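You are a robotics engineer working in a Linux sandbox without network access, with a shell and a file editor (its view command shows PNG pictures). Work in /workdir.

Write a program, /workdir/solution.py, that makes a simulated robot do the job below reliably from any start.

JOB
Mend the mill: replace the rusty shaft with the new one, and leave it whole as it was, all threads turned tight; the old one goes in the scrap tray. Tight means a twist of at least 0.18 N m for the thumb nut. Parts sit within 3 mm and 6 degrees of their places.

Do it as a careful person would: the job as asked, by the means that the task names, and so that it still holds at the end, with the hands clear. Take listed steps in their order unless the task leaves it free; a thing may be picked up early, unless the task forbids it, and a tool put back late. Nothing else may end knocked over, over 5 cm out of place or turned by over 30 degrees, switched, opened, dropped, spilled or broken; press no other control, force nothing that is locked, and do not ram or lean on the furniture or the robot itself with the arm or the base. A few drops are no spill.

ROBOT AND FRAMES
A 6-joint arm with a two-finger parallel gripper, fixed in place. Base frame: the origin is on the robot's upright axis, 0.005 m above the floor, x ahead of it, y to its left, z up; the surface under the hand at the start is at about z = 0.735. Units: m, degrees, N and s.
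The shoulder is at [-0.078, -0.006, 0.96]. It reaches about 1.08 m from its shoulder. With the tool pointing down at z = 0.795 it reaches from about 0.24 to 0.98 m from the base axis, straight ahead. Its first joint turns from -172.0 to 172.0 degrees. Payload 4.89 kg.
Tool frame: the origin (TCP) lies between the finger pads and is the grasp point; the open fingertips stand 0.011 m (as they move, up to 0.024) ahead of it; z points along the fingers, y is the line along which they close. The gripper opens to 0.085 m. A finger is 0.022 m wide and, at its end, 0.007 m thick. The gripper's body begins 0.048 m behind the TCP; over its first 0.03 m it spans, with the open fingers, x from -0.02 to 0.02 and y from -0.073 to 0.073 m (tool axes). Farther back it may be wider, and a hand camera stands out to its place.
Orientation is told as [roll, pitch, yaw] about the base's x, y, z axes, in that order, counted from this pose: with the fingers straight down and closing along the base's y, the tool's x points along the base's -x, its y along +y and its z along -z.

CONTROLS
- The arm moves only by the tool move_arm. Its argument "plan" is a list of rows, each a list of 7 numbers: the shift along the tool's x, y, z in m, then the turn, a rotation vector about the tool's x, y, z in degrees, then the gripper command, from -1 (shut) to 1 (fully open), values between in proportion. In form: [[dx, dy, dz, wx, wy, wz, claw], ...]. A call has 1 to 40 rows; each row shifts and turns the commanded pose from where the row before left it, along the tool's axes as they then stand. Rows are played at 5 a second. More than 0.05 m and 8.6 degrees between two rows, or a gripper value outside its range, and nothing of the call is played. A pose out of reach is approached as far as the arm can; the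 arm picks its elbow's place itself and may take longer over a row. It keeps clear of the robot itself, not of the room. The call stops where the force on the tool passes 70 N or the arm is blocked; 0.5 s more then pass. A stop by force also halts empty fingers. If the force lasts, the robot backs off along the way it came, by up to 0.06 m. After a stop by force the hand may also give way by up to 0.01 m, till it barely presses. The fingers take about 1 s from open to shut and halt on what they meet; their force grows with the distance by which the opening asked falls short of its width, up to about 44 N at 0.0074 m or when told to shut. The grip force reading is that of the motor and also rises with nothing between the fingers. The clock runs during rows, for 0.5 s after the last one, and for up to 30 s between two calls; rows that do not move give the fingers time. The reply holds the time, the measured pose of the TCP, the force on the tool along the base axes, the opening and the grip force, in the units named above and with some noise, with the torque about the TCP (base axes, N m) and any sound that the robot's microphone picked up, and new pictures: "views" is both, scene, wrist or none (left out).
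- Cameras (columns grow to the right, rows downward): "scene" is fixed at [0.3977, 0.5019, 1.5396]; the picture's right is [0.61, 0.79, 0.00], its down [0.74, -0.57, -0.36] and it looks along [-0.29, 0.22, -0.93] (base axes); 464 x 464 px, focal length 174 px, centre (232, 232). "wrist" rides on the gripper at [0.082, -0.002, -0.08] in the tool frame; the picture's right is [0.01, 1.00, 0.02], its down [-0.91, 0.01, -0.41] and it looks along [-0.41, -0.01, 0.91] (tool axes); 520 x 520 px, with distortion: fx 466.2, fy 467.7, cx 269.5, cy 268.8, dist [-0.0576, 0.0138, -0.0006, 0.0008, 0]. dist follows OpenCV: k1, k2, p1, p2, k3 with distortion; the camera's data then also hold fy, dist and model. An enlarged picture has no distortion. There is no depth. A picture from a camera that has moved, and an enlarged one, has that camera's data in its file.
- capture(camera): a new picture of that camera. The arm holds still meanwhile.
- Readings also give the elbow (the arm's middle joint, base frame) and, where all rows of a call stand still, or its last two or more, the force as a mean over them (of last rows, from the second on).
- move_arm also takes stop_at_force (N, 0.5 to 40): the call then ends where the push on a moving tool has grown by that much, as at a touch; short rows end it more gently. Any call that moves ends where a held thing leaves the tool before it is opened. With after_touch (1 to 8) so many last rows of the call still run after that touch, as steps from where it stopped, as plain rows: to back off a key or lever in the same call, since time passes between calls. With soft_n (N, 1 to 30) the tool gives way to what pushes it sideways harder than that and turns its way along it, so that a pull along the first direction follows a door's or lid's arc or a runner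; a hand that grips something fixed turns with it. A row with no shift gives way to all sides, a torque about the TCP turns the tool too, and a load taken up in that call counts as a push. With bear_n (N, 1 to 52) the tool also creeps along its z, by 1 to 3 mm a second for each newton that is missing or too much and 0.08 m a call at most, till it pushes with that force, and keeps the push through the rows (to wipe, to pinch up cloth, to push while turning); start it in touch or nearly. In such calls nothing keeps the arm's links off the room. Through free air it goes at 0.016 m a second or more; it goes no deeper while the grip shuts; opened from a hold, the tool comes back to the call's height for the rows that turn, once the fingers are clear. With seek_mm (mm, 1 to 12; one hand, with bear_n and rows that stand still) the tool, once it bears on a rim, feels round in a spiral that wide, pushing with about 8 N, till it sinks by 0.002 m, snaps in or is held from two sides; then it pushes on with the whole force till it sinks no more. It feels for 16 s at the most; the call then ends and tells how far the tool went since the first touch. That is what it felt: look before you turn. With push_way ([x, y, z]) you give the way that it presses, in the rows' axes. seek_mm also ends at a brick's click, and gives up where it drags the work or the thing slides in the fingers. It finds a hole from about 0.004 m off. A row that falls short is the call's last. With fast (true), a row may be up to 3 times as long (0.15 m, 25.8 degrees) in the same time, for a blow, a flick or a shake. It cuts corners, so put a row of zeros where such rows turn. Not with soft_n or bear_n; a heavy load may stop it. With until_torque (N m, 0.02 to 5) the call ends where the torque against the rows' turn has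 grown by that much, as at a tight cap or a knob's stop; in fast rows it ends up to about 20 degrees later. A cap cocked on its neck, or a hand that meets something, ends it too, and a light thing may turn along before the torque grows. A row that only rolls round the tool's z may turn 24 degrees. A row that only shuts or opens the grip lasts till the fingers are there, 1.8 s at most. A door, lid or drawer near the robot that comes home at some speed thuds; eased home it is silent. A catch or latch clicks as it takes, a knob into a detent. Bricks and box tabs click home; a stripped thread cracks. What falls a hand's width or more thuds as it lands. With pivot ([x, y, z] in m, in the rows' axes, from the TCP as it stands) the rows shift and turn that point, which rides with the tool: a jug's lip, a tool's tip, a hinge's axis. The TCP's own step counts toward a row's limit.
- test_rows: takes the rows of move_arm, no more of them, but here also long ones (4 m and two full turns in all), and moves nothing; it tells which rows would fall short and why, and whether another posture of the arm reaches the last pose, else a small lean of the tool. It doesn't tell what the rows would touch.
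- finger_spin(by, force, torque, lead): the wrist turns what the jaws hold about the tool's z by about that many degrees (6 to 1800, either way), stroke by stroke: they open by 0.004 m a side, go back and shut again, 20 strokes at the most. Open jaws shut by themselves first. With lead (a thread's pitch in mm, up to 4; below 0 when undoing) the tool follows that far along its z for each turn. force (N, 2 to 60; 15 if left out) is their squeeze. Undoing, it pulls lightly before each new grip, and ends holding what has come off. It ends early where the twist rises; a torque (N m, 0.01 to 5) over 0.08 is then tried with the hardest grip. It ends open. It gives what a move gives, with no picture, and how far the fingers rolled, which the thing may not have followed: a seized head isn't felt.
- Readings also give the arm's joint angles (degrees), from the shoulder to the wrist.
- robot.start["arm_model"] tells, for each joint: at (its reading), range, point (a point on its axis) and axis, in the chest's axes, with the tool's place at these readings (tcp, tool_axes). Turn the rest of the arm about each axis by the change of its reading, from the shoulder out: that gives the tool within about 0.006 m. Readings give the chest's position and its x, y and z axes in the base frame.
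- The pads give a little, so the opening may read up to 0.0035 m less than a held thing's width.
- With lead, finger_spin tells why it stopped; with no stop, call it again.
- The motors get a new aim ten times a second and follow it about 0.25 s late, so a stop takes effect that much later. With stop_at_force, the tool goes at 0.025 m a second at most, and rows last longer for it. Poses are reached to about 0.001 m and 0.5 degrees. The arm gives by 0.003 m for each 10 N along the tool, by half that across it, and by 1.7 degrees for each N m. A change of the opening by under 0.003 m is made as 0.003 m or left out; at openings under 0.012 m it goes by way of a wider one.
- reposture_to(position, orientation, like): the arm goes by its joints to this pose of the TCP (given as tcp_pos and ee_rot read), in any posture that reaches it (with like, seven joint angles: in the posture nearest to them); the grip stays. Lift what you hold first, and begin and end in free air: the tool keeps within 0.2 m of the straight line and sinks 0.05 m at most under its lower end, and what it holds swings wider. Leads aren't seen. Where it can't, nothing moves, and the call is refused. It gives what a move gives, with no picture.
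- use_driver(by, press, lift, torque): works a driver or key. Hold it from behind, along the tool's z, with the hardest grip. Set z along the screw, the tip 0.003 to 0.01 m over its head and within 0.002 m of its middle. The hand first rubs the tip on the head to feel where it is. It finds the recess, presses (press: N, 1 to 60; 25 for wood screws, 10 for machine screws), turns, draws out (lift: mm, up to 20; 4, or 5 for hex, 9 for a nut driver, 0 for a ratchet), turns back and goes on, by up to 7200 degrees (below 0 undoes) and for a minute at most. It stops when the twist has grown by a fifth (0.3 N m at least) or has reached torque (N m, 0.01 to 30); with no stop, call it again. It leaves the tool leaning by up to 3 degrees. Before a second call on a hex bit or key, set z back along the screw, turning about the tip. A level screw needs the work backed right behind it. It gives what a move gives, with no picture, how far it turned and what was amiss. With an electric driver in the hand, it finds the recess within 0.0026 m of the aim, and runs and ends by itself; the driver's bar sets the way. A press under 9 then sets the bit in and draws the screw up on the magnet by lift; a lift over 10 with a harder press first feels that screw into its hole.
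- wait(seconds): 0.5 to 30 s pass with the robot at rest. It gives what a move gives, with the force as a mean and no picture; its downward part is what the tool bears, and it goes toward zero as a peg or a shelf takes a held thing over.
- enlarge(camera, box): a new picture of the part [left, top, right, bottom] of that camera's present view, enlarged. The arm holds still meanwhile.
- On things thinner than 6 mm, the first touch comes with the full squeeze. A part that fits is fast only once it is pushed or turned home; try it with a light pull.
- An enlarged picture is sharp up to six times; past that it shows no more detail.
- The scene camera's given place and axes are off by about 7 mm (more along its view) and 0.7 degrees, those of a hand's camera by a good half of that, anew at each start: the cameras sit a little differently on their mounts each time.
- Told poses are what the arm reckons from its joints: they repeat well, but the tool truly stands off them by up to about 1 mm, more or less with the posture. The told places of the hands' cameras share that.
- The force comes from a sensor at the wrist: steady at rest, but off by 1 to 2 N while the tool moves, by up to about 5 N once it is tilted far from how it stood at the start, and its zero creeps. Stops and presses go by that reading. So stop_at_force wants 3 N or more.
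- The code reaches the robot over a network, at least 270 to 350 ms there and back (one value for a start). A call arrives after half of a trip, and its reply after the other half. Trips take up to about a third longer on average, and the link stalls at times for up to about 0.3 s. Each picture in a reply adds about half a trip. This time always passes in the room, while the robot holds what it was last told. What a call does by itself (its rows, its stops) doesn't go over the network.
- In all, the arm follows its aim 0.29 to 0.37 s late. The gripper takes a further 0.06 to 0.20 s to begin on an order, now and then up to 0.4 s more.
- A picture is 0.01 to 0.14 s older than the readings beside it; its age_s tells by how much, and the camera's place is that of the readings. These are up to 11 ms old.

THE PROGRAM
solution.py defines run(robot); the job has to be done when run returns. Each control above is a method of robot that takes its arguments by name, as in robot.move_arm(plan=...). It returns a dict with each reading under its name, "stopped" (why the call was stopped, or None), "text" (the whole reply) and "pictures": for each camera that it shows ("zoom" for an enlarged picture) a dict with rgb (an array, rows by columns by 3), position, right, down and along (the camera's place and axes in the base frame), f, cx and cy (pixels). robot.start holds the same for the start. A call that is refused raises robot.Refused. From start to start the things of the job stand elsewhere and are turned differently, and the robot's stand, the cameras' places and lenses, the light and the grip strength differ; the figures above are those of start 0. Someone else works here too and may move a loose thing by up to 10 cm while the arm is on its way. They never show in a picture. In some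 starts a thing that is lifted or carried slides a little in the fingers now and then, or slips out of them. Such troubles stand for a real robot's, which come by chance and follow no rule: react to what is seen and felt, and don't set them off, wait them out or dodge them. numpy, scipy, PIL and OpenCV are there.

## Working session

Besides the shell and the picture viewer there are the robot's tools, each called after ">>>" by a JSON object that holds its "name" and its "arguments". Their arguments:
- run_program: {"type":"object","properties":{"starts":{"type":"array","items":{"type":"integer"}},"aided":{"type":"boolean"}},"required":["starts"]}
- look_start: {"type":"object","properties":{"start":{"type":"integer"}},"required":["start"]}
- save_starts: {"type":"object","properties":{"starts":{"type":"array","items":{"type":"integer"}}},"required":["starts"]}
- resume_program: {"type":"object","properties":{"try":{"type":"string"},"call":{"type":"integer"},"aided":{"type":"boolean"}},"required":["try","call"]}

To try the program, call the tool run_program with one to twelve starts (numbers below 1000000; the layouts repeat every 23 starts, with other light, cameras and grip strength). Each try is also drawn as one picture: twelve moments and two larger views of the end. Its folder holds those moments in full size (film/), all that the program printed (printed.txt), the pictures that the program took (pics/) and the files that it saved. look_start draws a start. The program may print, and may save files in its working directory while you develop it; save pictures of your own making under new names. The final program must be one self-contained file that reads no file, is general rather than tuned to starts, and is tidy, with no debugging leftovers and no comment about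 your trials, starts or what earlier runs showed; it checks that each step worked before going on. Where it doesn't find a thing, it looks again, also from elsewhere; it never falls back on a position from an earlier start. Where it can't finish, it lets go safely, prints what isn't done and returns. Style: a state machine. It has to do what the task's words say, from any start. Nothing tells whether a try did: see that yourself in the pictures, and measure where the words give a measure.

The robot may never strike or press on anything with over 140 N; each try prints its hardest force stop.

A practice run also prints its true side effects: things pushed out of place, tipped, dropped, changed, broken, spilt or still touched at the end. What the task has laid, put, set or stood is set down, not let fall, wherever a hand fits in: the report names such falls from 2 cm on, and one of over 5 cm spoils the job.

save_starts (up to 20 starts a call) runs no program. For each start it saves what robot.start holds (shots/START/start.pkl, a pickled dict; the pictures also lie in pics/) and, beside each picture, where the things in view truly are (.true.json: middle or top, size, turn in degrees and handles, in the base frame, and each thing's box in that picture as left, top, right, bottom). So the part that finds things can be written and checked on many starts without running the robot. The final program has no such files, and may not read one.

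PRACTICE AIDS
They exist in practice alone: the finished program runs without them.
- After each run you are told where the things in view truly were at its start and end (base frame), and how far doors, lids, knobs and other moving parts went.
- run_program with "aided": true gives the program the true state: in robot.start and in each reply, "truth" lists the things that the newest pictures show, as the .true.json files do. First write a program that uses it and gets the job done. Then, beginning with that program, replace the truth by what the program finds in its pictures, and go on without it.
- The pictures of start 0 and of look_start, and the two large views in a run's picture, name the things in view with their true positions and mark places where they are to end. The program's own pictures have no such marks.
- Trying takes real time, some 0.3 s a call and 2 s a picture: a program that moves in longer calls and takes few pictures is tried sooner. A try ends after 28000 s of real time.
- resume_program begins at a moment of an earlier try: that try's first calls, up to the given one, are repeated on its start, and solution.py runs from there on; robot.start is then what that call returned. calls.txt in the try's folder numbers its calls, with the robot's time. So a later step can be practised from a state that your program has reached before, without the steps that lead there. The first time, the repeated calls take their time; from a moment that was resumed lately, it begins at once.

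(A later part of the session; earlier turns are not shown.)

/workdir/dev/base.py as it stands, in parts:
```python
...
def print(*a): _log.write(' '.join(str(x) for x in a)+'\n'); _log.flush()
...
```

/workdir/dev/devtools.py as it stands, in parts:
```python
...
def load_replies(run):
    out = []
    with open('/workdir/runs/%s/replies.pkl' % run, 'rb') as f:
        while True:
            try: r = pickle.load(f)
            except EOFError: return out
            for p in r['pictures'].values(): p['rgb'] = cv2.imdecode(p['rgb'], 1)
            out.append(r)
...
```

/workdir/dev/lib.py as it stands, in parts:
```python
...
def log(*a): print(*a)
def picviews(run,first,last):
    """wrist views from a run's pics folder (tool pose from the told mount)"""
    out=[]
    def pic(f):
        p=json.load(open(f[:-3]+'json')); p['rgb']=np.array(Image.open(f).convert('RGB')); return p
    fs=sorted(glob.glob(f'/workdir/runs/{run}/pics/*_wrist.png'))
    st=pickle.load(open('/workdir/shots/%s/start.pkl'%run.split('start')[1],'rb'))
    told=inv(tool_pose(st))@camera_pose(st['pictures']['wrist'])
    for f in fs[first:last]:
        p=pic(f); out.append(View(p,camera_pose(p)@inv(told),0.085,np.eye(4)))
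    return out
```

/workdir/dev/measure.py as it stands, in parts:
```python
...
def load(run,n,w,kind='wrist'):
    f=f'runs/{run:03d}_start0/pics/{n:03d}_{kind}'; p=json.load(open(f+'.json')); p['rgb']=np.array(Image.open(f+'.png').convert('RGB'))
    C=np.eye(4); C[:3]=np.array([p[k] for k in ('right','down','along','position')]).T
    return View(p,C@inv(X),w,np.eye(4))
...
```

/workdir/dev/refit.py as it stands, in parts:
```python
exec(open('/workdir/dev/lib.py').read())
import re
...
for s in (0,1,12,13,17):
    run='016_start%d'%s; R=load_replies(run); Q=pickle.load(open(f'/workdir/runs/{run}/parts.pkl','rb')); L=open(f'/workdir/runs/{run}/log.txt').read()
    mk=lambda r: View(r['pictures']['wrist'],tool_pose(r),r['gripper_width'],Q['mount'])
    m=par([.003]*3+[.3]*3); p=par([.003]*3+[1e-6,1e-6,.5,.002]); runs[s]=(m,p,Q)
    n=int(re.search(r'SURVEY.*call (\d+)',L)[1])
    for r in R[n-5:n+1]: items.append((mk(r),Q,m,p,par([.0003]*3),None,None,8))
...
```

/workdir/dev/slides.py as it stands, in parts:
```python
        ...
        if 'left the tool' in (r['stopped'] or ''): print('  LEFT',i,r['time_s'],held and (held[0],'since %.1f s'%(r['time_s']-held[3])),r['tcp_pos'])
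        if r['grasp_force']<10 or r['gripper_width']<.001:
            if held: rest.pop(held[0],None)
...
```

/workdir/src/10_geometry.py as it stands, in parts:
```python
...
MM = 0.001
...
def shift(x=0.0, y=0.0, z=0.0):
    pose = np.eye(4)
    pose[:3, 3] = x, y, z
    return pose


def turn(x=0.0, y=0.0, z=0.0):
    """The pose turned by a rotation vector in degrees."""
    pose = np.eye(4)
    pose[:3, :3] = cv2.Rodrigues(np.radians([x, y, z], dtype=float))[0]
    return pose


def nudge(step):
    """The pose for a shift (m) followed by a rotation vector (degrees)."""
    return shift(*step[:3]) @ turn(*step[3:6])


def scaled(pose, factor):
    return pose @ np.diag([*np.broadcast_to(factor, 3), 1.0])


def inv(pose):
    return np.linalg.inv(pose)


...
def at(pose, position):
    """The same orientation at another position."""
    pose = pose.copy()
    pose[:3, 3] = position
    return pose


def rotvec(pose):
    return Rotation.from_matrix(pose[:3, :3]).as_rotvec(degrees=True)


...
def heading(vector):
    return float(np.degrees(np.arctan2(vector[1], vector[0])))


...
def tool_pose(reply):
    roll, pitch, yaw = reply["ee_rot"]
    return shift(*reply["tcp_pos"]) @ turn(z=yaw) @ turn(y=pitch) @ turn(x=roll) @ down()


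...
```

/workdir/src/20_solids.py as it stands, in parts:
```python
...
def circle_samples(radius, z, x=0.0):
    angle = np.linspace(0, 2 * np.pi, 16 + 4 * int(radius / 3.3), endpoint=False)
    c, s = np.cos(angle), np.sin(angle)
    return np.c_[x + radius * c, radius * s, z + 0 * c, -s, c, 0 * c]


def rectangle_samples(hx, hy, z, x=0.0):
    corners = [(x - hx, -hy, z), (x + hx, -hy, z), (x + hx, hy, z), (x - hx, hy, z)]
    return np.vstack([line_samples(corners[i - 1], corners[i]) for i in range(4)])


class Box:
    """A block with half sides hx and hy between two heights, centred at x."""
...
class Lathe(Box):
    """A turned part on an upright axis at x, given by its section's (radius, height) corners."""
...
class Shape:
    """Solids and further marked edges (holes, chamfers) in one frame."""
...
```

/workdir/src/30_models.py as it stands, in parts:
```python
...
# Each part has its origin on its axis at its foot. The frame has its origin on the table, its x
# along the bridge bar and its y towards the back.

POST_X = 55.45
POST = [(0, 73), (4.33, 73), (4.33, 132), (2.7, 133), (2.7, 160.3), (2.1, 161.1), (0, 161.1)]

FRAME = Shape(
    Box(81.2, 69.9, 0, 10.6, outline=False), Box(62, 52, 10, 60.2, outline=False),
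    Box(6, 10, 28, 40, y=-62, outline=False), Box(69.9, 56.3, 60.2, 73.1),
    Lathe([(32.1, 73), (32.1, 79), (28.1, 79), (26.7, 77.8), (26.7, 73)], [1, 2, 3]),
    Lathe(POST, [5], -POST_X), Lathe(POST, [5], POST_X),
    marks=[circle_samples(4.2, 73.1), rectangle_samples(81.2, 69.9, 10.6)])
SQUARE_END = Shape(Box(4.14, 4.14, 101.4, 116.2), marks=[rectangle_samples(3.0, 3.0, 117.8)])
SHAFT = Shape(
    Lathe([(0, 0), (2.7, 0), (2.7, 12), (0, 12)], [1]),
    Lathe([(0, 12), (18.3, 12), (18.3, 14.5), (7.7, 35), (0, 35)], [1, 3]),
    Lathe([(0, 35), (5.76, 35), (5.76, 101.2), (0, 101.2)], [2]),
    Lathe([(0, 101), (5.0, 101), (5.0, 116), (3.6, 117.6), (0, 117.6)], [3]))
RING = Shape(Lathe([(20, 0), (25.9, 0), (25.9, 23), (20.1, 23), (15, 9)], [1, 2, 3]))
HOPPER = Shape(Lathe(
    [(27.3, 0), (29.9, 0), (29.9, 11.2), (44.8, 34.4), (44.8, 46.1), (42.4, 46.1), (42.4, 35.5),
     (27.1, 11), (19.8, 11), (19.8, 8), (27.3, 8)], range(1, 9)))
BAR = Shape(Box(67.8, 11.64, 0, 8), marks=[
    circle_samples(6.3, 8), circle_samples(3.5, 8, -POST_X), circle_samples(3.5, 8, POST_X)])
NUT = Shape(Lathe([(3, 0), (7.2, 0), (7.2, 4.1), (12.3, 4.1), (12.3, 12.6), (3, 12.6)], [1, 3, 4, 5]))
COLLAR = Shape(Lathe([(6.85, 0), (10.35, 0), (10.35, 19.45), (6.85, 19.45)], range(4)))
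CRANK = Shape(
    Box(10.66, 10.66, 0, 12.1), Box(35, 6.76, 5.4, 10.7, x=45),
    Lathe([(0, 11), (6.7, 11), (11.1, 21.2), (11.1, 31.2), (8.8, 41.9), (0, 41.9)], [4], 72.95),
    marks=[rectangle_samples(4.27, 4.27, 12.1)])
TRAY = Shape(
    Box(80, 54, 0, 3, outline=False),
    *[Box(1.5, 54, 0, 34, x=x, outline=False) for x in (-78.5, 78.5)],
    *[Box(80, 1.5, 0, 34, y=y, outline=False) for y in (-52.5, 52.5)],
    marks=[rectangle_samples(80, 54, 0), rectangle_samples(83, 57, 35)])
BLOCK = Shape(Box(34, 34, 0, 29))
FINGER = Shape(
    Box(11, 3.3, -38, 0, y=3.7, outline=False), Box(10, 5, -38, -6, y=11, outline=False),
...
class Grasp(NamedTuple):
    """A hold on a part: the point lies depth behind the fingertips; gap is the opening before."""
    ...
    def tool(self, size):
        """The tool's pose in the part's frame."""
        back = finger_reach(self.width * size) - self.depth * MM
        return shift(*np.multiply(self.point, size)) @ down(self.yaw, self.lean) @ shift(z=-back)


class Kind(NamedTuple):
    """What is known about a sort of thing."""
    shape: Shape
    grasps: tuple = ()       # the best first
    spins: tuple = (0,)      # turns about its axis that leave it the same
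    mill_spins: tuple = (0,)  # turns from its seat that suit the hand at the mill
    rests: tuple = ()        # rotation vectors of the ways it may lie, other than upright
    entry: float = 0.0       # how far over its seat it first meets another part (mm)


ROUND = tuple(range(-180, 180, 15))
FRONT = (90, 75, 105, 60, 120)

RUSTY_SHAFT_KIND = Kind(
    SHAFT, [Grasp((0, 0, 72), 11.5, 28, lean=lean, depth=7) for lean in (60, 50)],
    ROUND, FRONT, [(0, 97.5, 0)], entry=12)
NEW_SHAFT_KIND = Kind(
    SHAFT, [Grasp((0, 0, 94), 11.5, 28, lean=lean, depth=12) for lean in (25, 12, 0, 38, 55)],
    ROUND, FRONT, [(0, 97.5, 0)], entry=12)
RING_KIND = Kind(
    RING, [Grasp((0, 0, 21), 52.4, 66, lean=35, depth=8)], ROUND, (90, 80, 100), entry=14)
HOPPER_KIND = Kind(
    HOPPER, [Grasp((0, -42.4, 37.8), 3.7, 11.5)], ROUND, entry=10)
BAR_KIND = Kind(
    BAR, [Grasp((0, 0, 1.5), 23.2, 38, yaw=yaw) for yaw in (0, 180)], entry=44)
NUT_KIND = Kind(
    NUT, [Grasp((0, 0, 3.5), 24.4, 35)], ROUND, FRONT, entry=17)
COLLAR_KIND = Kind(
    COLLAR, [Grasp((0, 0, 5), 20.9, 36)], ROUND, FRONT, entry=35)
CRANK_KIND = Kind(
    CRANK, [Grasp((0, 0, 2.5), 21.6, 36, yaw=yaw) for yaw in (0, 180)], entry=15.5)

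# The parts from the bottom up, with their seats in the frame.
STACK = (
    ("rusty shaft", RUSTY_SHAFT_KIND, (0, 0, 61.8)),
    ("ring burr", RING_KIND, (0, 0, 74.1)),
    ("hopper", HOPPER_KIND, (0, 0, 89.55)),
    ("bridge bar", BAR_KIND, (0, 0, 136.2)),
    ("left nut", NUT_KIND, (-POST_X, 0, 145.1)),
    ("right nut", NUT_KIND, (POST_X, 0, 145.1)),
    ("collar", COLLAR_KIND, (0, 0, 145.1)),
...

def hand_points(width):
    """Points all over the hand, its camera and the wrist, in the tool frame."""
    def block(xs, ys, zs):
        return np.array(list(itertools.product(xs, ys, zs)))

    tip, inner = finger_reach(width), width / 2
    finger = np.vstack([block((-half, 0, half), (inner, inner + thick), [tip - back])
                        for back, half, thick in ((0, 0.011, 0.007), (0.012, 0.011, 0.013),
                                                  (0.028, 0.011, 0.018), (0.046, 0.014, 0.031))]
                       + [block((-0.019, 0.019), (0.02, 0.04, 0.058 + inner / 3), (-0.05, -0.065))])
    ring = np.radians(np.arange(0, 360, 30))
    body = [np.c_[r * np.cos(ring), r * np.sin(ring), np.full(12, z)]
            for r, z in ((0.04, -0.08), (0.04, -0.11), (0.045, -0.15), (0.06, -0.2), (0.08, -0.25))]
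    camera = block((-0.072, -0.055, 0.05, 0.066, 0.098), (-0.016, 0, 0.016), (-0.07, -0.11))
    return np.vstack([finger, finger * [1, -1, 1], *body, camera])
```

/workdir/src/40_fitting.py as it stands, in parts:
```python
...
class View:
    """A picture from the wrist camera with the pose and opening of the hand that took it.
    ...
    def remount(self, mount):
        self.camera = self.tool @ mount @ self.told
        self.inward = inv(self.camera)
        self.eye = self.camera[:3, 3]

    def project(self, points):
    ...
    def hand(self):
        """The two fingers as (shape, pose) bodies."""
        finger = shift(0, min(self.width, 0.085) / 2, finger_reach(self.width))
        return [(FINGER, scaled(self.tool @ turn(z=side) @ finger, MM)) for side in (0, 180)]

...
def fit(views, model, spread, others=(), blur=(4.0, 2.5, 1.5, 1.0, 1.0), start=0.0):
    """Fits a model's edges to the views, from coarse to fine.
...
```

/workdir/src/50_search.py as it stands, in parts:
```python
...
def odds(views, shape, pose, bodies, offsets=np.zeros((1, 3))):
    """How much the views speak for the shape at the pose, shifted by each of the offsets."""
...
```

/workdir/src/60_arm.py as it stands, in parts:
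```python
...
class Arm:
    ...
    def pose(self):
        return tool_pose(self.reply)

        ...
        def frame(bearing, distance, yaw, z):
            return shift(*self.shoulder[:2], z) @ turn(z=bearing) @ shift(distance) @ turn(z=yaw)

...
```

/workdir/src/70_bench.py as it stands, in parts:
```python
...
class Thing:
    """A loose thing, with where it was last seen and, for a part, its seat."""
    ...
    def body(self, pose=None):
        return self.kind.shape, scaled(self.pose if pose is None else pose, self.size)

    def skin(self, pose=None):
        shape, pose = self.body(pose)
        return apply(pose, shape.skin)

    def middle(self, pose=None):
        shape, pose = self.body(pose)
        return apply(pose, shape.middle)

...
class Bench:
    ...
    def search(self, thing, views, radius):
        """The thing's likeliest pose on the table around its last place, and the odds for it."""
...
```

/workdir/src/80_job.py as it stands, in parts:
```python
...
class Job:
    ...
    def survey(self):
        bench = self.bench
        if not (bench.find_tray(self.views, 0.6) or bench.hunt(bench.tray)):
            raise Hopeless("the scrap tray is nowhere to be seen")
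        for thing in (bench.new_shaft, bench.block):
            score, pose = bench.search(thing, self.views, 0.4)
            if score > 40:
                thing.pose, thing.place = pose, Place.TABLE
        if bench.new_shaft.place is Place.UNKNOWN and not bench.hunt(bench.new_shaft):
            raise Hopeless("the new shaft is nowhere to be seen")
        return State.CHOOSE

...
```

```bash
cd /workdir && cp -r src /tmp/src_016 && python3 - <<'EOF'
s=open('src/30_models.py').read()
a=s.index('POST_X = '); b=s.index('def hand_points')
new='''POST_X = 55.45
POST = [(0, 73.5), (4.3, 73.5), (4.3, 132.6), (2.65, 133.6), (2.65, 160.6), (2, 161.4), (0, 161.4)]
PLATE = Box(69.9, 56.3, 60.8, 73.6)

FRAME = Shape(
    Box(83, 69, 0, 11, outline=False), Box(62, 52, 10, 60.8, outline=False),
    Box(6, 10, 28, 40, y=-62, outline=False), PLATE,
    Lathe([(32.2, 73.5), (32.2, 79.6), (28, 79.6), (26.8, 78.4), (26.8, 73.5)], [1, 2, 3]),
    Lathe(POST, [5], -POST_X), Lathe(POST, [5], POST_X), marks=[circle_samples(4.2, 73.6)])
SQUARE_END = Shape(Box(4.14, 4.14, 102, 116.8), marks=[rectangle_samples(3.0, 3.0, 118.4)])
SHAFT = Shape(
    Lathe([(0, 0), (2.7, 0), (2.7, 12.5), (0, 12.5)], [1]),
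    Lathe([(0, 12.5), (18.3, 12.5), (18.3, 15), (7.7, 35.6), (0, 35.6)], [1, 3]),
    Lathe([(0, 35.6), (5.76, 35.6), (5.76, 101.8), (0, 101.8)], [2]),
    Lathe([(0, 101.6), (5.0, 101.6), (5.0, 116.6), (3.6, 118.2), (0, 118.2)], [3]))
RING = Shape(Lathe([(20, 0), (26.15, 0), (26.15, 22.2), (20.25, 23.15), (16.5, 9.5)], range(5)))
HOPPER = Shape(Lathe(
    [(27.3, 0), (29.7, 0), (29.7, 11.7), (44.65, 35.2), (44.65, 46.8), (42.35, 46.7), (42.5, 35.5),
     (27, 11.7), (20.2, 8.5), (27.3, 8)], range(1, 9)))
BAR = Shape(Box(67.85, 11.6, 0.2, 8.5), marks=[
    circle_samples(6.4, 8.5), circle_samples(3.55, 8.5, -POST_X), circle_samples(3.55, 8.5, POST_X)])
NUT = Shape(Lathe([(3, 0), (5.5, 0), (5.5, 4.9), (12.2, 4.9), (12.2, 13.7), (3.15, 13.8)], [1, 3, 4, 5]))
COLLAR = Shape(Lathe([(6.45, 0.7), (10.5, 0.3), (10.5, 19), (6.45, 18.6)], range(4)))
CRANK = Shape(
    Box(10.55, 10.55, 0.2, 12.4), Box(35.3, 6.3, 5.8, 11.6, x=45.3),
    Lathe([(0, 11.6), (7, 11.6), (11.3, 21.8), (11.3, 31.8), (8.8, 42.2), (0, 42.2)], [4], 73.2),
    marks=[rectangle_samples(4.3, 4.3, 12.5)])
TRAY = Shape(
    Box(80, 54, 0, 3, outline=False),
    *[Box(1.5, 54, 0, 34, x=x, outline=False) for x in (-78.5, 78.5)],
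    *[Box(80, 1.5, 0, 34, y=y, outline=False) for y in (-52.5, 52.5)],
    marks=[rectangle_samples(80, 54, 0), rectangle_samples(83, 57, 35)])
BLOCK = Shape(Box(34, 34, 0, 29.5))
''' + s[s.index('FINGER = Shape'):s.index('class Kind')] + '''class Kind(NamedTuple):
    """What is known about a sort of thing."""
    shape: Shape
    grasps: tuple = ()    # holds that suit the mill, the best first
    righting: tuple = ()  # holds for turning it back when it has fallen over
    rests: tuple = ()     # rotation vectors of the ways it may lie, other than upright
    period: int = 0       # the least turn about its axis that leaves it the same; 0 if it is round
    entry: float = 0.0    # how far over its seat it first meets another part (mm)
    catch: float = 0.0    # and where it last can catch on one


def grasps(point, width, gap, yaws=(0,), leans=(0,), depth=0.0):
    return [Grasp(point, width, gap, yaw, lean, depth) for yaw in yaws for lean in leans]


FRONT = (90, 70, 110)
ASLANT = (40, -50, 45, -45, 135, -135)
FALLEN = [(0, 90, 0), (0, 180, 0)]

RUSTY_SHAFT_KIND = Kind(
    SHAFT, grasps((0, 0, 60), 11.5, 28, FRONT, (60, 52), 5),
    grasps((0, 0, 55), 11.5, 28, leans=(97, -97, 75, -75, 120, -120), depth=6),
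    [(0, 97.5, 0)], entry=12, catch=12)
NEW_SHAFT_KIND = RUSTY_SHAFT_KIND._replace(
    grasps=grasps((0, 0, 94), 11.5, 28, (90,), (25, 12, 0, 38, 55), 12) + RUSTY_SHAFT_KIND.grasps)
RING_KIND = Kind(
    RING, grasps((0, 0, 21), 51.8, 66, (90, 80, 100), (35,), 8),
    grasps((0, 0, 15), 51.8, 66, leans=(0, *ASLANT), depth=6), FALLEN, entry=14, catch=4.5)
HOPPER_KIND = Kind(
    HOPPER, grasps((0, -42.4, 38.2), 4.3, 11.5, (0, 180)),
    grasps((0, -42.4, 43), 4.3, 14, leans=(33, -33, 125, -125), depth=2),
    [(0, 66.7, 0), (0, 180, 0)], entry=10, catch=7.5)
BAR_KIND = Kind(
    BAR, grasps((0, 0, 1.8), 23.2, 38, (0, 180)),
    [hold for x in (-40, 40) for hold in grasps((x, 0, 1.8), 23.2, 34, (0, 180))],
    [(90, 0, 0)], period=180, entry=44, catch=25)
NUT_KIND = Kind(
    NUT, grasps((0, 0, 3.8), 24.4, 35, FRONT),
    grasps((0, 0, 10.5), 24.4, 35, leans=(20, -20, *ASLANT), depth=2.5), FALLEN, entry=17, catch=16)
COLLAR_KIND = Kind(
    COLLAR, grasps((0, 0, 5), 20.9, 34, FRONT),
    grasps((0, 0, 10.5), 20.9, 32, leans=(20, -20, *ASLANT[:4]), depth=2.5), FALLEN,
    entry=35, catch=18)
CRANK_KIND = Kind(
    CRANK, grasps((0, 0, 2.8), 21.6, 36, (0, 180)),
    grasps((73.2, 0, 28), 22.6, 34, (90, -90), (0, *ASLANT[:4]), 3),
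    [(90, 0, 0), (-90, 0, 0)], period=360, entry=15.5, catch=15)

# The parts from the bottom up, with their seats in the frame. The crank sags on the shaft.
STACK = (
    ("rusty shaft", RUSTY_SHAFT_KIND, shift(z=61.8)),
    ("ring burr", RING_KIND, shift(z=74.1)),
    ("hopper", HOPPER_KIND, shift(z=89.55)),
    ("bridge bar", BAR_KIND, shift(z=136.2)),
    ("left nut", NUT_KIND, shift(-POST_X, z=145.1)),
    ("right nut", NUT_KIND, shift(POST_X, z=145.1)),
    ("collar", COLLAR_KIND, shift(z=145.1)),
    ("crank", CRANK_KIND, shift(z=164.7) @ turn(y=2.8)),
)


def whole_mill(pose):
    """The bodies of the assembled mill."""
    return [(FRAME, pose)] + [(kind.shape, pose @ seat) for _, kind, seat in STACK]


'''
open('src/30_models.py','w').write(s[:a]+new+s[b:])
EOF
cat > /tmp/t.py <<'EOF'
# offline: bias of the free in-hand fit and of the constrained gripped fit, against truth
exec(open('/workdir/dev/lib.py').read())
import re
res={}
TN={'crank':'crank','collar':'collar','left nut':'nut','right nut':'nut','bridge bar':'bar','hopper':'hopper','ring burr':'ring','rusty shaft':'rusty','new shaft':'new shaft'}
K={n:k for n,k,_ in STACK}; K['new shaft']=NEW_SHAFT_KIND
for s in (0,1,12,13,17):
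    run='016_start%d'%s; R=load_replies(run); Q=pickle.load(open(f'/workdir/runs/{run}/parts.pkl','rb')); L=open(f'/workdir/runs/{run}/log.txt').read()
    mk=lambda r: View(r['pictures']['wrist'],tool_pose(r),r['gripper_width'],mount); mount=Q['mount']
    n=int(re.search(r'SURVEY.*call (\d+)',L)[1]); V=[mk(r) for r in R[n-6:n+1]]
    def model(x,v): v.remount(nudge(x[7:])); return whole_mill(scaled(Q['mill']@nudge(x),MM*(1+x[6])))+v.hand()
    x,su=fit(V,model,[0.02, 0.02, 0.02, 0, 0, 3, 0.04, 0.005, 0.004, 0.008, 0.6, 0.6, 0.6],blur=(3,2,1.5,1,1,1),start=np.r_[np.zeros(6),Q['size']/MM-1,mount[:3,3],rotvec(mount)])
    mount=nudge(x[7:]); size=MM*(1+x[6]); mill=Q['mill']@nudge(x); print(s,round(su,2),mill[:3,3].round(4).tolist(),x[6].round(4),x[7:10]*1000,x[10:])
    for m in re.finditer(r'LIFT (.*) t .*call (\d+)',L):
        nm=m[1]; c=int(m[2])+1; th=Thing(nm,K[nm],size,None,None); first=None
        for r in R[c:c+6]:
            if not r['pictures'] or r['grasp_force']<10 or r['gripper_width']<.001: continue
            v=mk(r); t=min([t for t in r['truth'] if TN[nm] in t['name']],key=lambda t:np.linalg.norm(np.subtract(t['centre'],r['tcp_pos'])),default=None)
            if t is None or t['tilt']>20: continue
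            rot=turn(z=t['yaw']); pose=at(rot,np.array(t['centre'])-th.middle(rot))
            if first is None:
                seats=[mill[2,3]]+[mill[2,3]+p[2,3]*size for a,_,p in STACK if a==nm]; pose[2,3]=min(seats,key=lambda z:abs(z-pose[2,3]))
                if nm=='crank' and pose[2,3]>.8: pose=pose@turn(y=2.8)
                if 'nut' in nm and pose[2,3]>.8: break
                x,_=fit([v],lambda x,_:[th.body(pose@nudge(x))],[.002,.002,0,0,0,2],blur=(6,4,3,2,1.5,1)); first=inv(v.tool)@pose@nudge(x)
                F=turn(z=heading(v.tool[:,1])-90)
                res.setdefault(('geo-true',TN[nm]),[]).append(np.r_[F[:3,:3].T@(th.middle(v.tool@first)-t['centre'])*1000,first[1,3]*1000])
            pads=v.tool@shift(z=.016); st=inv(pads)@v.tool@first
            x,_=fit([v],lambda x,_:[th.body(pads@nudge(x)@st)],[0.004, 0.001, 0.004, 1.5, 5, 1.5],blur=(3,2,1.5,1.5))
            p=pads@nudge(x)@st; d=np.linalg.norm(v.project(th.skin(p))-v.project(th.skin(v.tool@first)),axis=1)
            res.setdefault(('free-geo',TN[nm]),[]).append(np.r_[x[:3]*1000,x[3:],np.median(d),odds([v],*th.body(v.tool@first),[]),odds([v],*th.body(p),[])-odds([v],*th.body(v.tool@first),[])])
for k in sorted(res): a=np.array(res[k]); print(k,len(a),np.median(a,0).round(1),a.std(0).round(1))
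EOF
python3 /tmp/t.py
```

```text
0 0.74 [0.2418, 0.7316, 0.7339] 0.0042 [-3.444 -0.17   7.488] [0.067 0.276 0.213]
1 0.77 [0.6888, 0.2375, 0.7329] 0.0313 [-6.14  -0.237  2.303] [-0.312  0.026  0.583]
12 0.76 [0.5407, 0.693, 0.7368] 0.0323 [-2.953 -2.424  3.879] [ 0.179  0.439 -0.123]
13 0.72 [0.3088, 0.6348, 0.7431] -0.04 [-1.043  0.014  2.371] [-0.062  0.23   0.583]
17 0.68 [0.4237, 0.7114, 0.7481] -0.0373 [-0.367 -3.291  8.107] [-0.234  0.176  0.256]
('free-geo', 'bar') 35 [ 0.   0.  -0.3  0.1  0.   0.   1.  99.1  0.6] [ 0.3  0.1  0.3  0.2  0.4  0.1  0.6 21.8  7.1]
('free-geo', 'collar') 31 [-0.5  0.   0.1  0.1  1.6 -0.   1.  60.1  0.3] [0.5 0.2 0.6 0.4 0.8 0.  0.6 9.8 3. ]
('free-geo', 'crank') 29 [-0.   0.   0.1  0.6  0.  -0.3  1.5 61.3  0.3] [ 0.3  0.2  0.4  0.5  0.5  0.2  0.9 11.4  4.7]
('free-geo', 'hopper') 40 [ 0.2 -0.1 -0.1  0.4 -0.1 -0.   1.4 74.2  1.1] [ 0.2  0.2  0.5  0.3  0.2  0.   1.2 26.9 31. ]
('free-geo', 'new shaft') 20 [-1.5  0.1  2.3 -0.1  1.8  0.   1.8 48.6  2.4] [ 0.8  0.2  0.8  0.3  0.7  0.1  0.9 33.7  3.2]
('free-geo', 'nut') 29 [-0.4 -0.   0.2  0.1 -1.   0.   0.9 51.6 -0. ] [0.4 0.2 0.5 0.6 0.5 0.  0.6 4.7 4.4]
('free-geo', 'ring') 40 [ 1.2 -0.2 -1.7 -0.  -0.7  0.   2.2 65.1 14.2] [ 0.9  0.4  1.   0.1  0.3  0.1  0.7 17.1 14.5]
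('free-geo', 'rusty') 10 [ 0.  -0.  -1.1  0.1 -0.3 -0.1  2.3 41.9  0.9] [0.7 0.3 1.2 0.2 2.6 0.3 0.9 8.9 4.5]
('geo-true', 'bar') 10 [-0.2  0.1 -0.4  0. ] [0.5 0.5 0.6 0.2]
('geo-true', 'collar') 9 [ 0.2 -0.  -0.3  0.3] [0.3 0.4 0.7 0.2]
('geo-true', 'crank') 8 [ 0.1  0.4 -1.1  0.1] [0.5 0.4 0.5 0.2]
('geo-true', 'hopper') 10 [ 0.1 -0.1 -0.2 42.3] [0.7 0.4 0.6 1.4]
('geo-true', 'new shaft') 5 [ 0.3 -0.7 -0.1 -0.1] [0.4 0.4 0.7 0.3]
('geo-true', 'nut') 10 [-0.3 -0.1 -1.1  0.3] [0.5 0.7 0.8 0.3]
('geo-true', 'ring') 10 [ 1.3  0.1 -0.1  0.2] [1.  0.5 0.5 0.3]
('geo-true', 'rusty') 5 [-0.1  0.3 -0.4  0.1] [0.7 0.5 0.6 0.3]
```

```bash
cd /workdir && for z in .0001 .0003; do sed "s/\[.002,.002,0,0,0,2\]/[.002,.002,$z,0,0,2]/" /tmp/t.py > /tmp/t2.py; python3 /tmp/t2.py | grep geo-true; done
```

```text
('geo-true', 'bar') 10 [-0.2  0.  -0.3  0. ] [0.5 0.5 0.6 0.2]
('geo-true', 'collar') 9 [ 0.2  0.  -0.2  0.3] [0.3 0.4 0.7 0.2]
('geo-true', 'crank') 8 [ 0.1  0.4 -1.1  0.1] [0.4 0.4 0.4 0.2]
('geo-true', 'hopper') 10 [ 0.  -0.1  0.1 42.2] [0.7 0.4 0.5 1.4]
('geo-true', 'new shaft') 5 [ 0.4 -0.6 -0.2 -0. ] [0.4 0.4 0.7 0.3]
('geo-true', 'nut') 10 [-0.3 -0.1 -1.   0.3] [0.5 0.7 0.8 0.3]
('geo-true', 'ring') 10 [0.4 0.1 0.1 0.1] [1.  0.5 0.4 0.2]
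('geo-true', 'rusty') 5 [-0.   0.3 -0.2  0.1] [0.8 0.5 0.6 0.3]
('geo-true', 'bar') 10 [-0.2  0.1 -0.2  0. ] [0.5 0.5 0.6 0.2]
('geo-true', 'collar') 9 [0.1 0.  0.1 0.3] [0.4 0.4 0.7 0.2]
('geo-true', 'crank') 8 [ 0.2  0.4 -1.2  0. ] [0.4 0.4 0.4 0.2]
('geo-true', 'hopper') 10 [-0.  -0.1  0.3 42.2] [0.6 0.4 0.5 1.4]
('geo-true', 'new shaft') 5 [ 0.5 -0.7 -0.3 -0. ] [0.3 0.4 0.8 0.3]
('geo-true', 'nut') 10 [-0.4 -0.1 -1.   0.3] [0.5 0.7 0.8 0.3]
('geo-true', 'ring') 10 [-0.5  0.1  0.3  0.1] [1.1 0.5 0.4 0.3]
('geo-true', 'rusty') 5 [-0.6  0.3  0.2  0. ] [1.  0.5 0.7 0.3]
```

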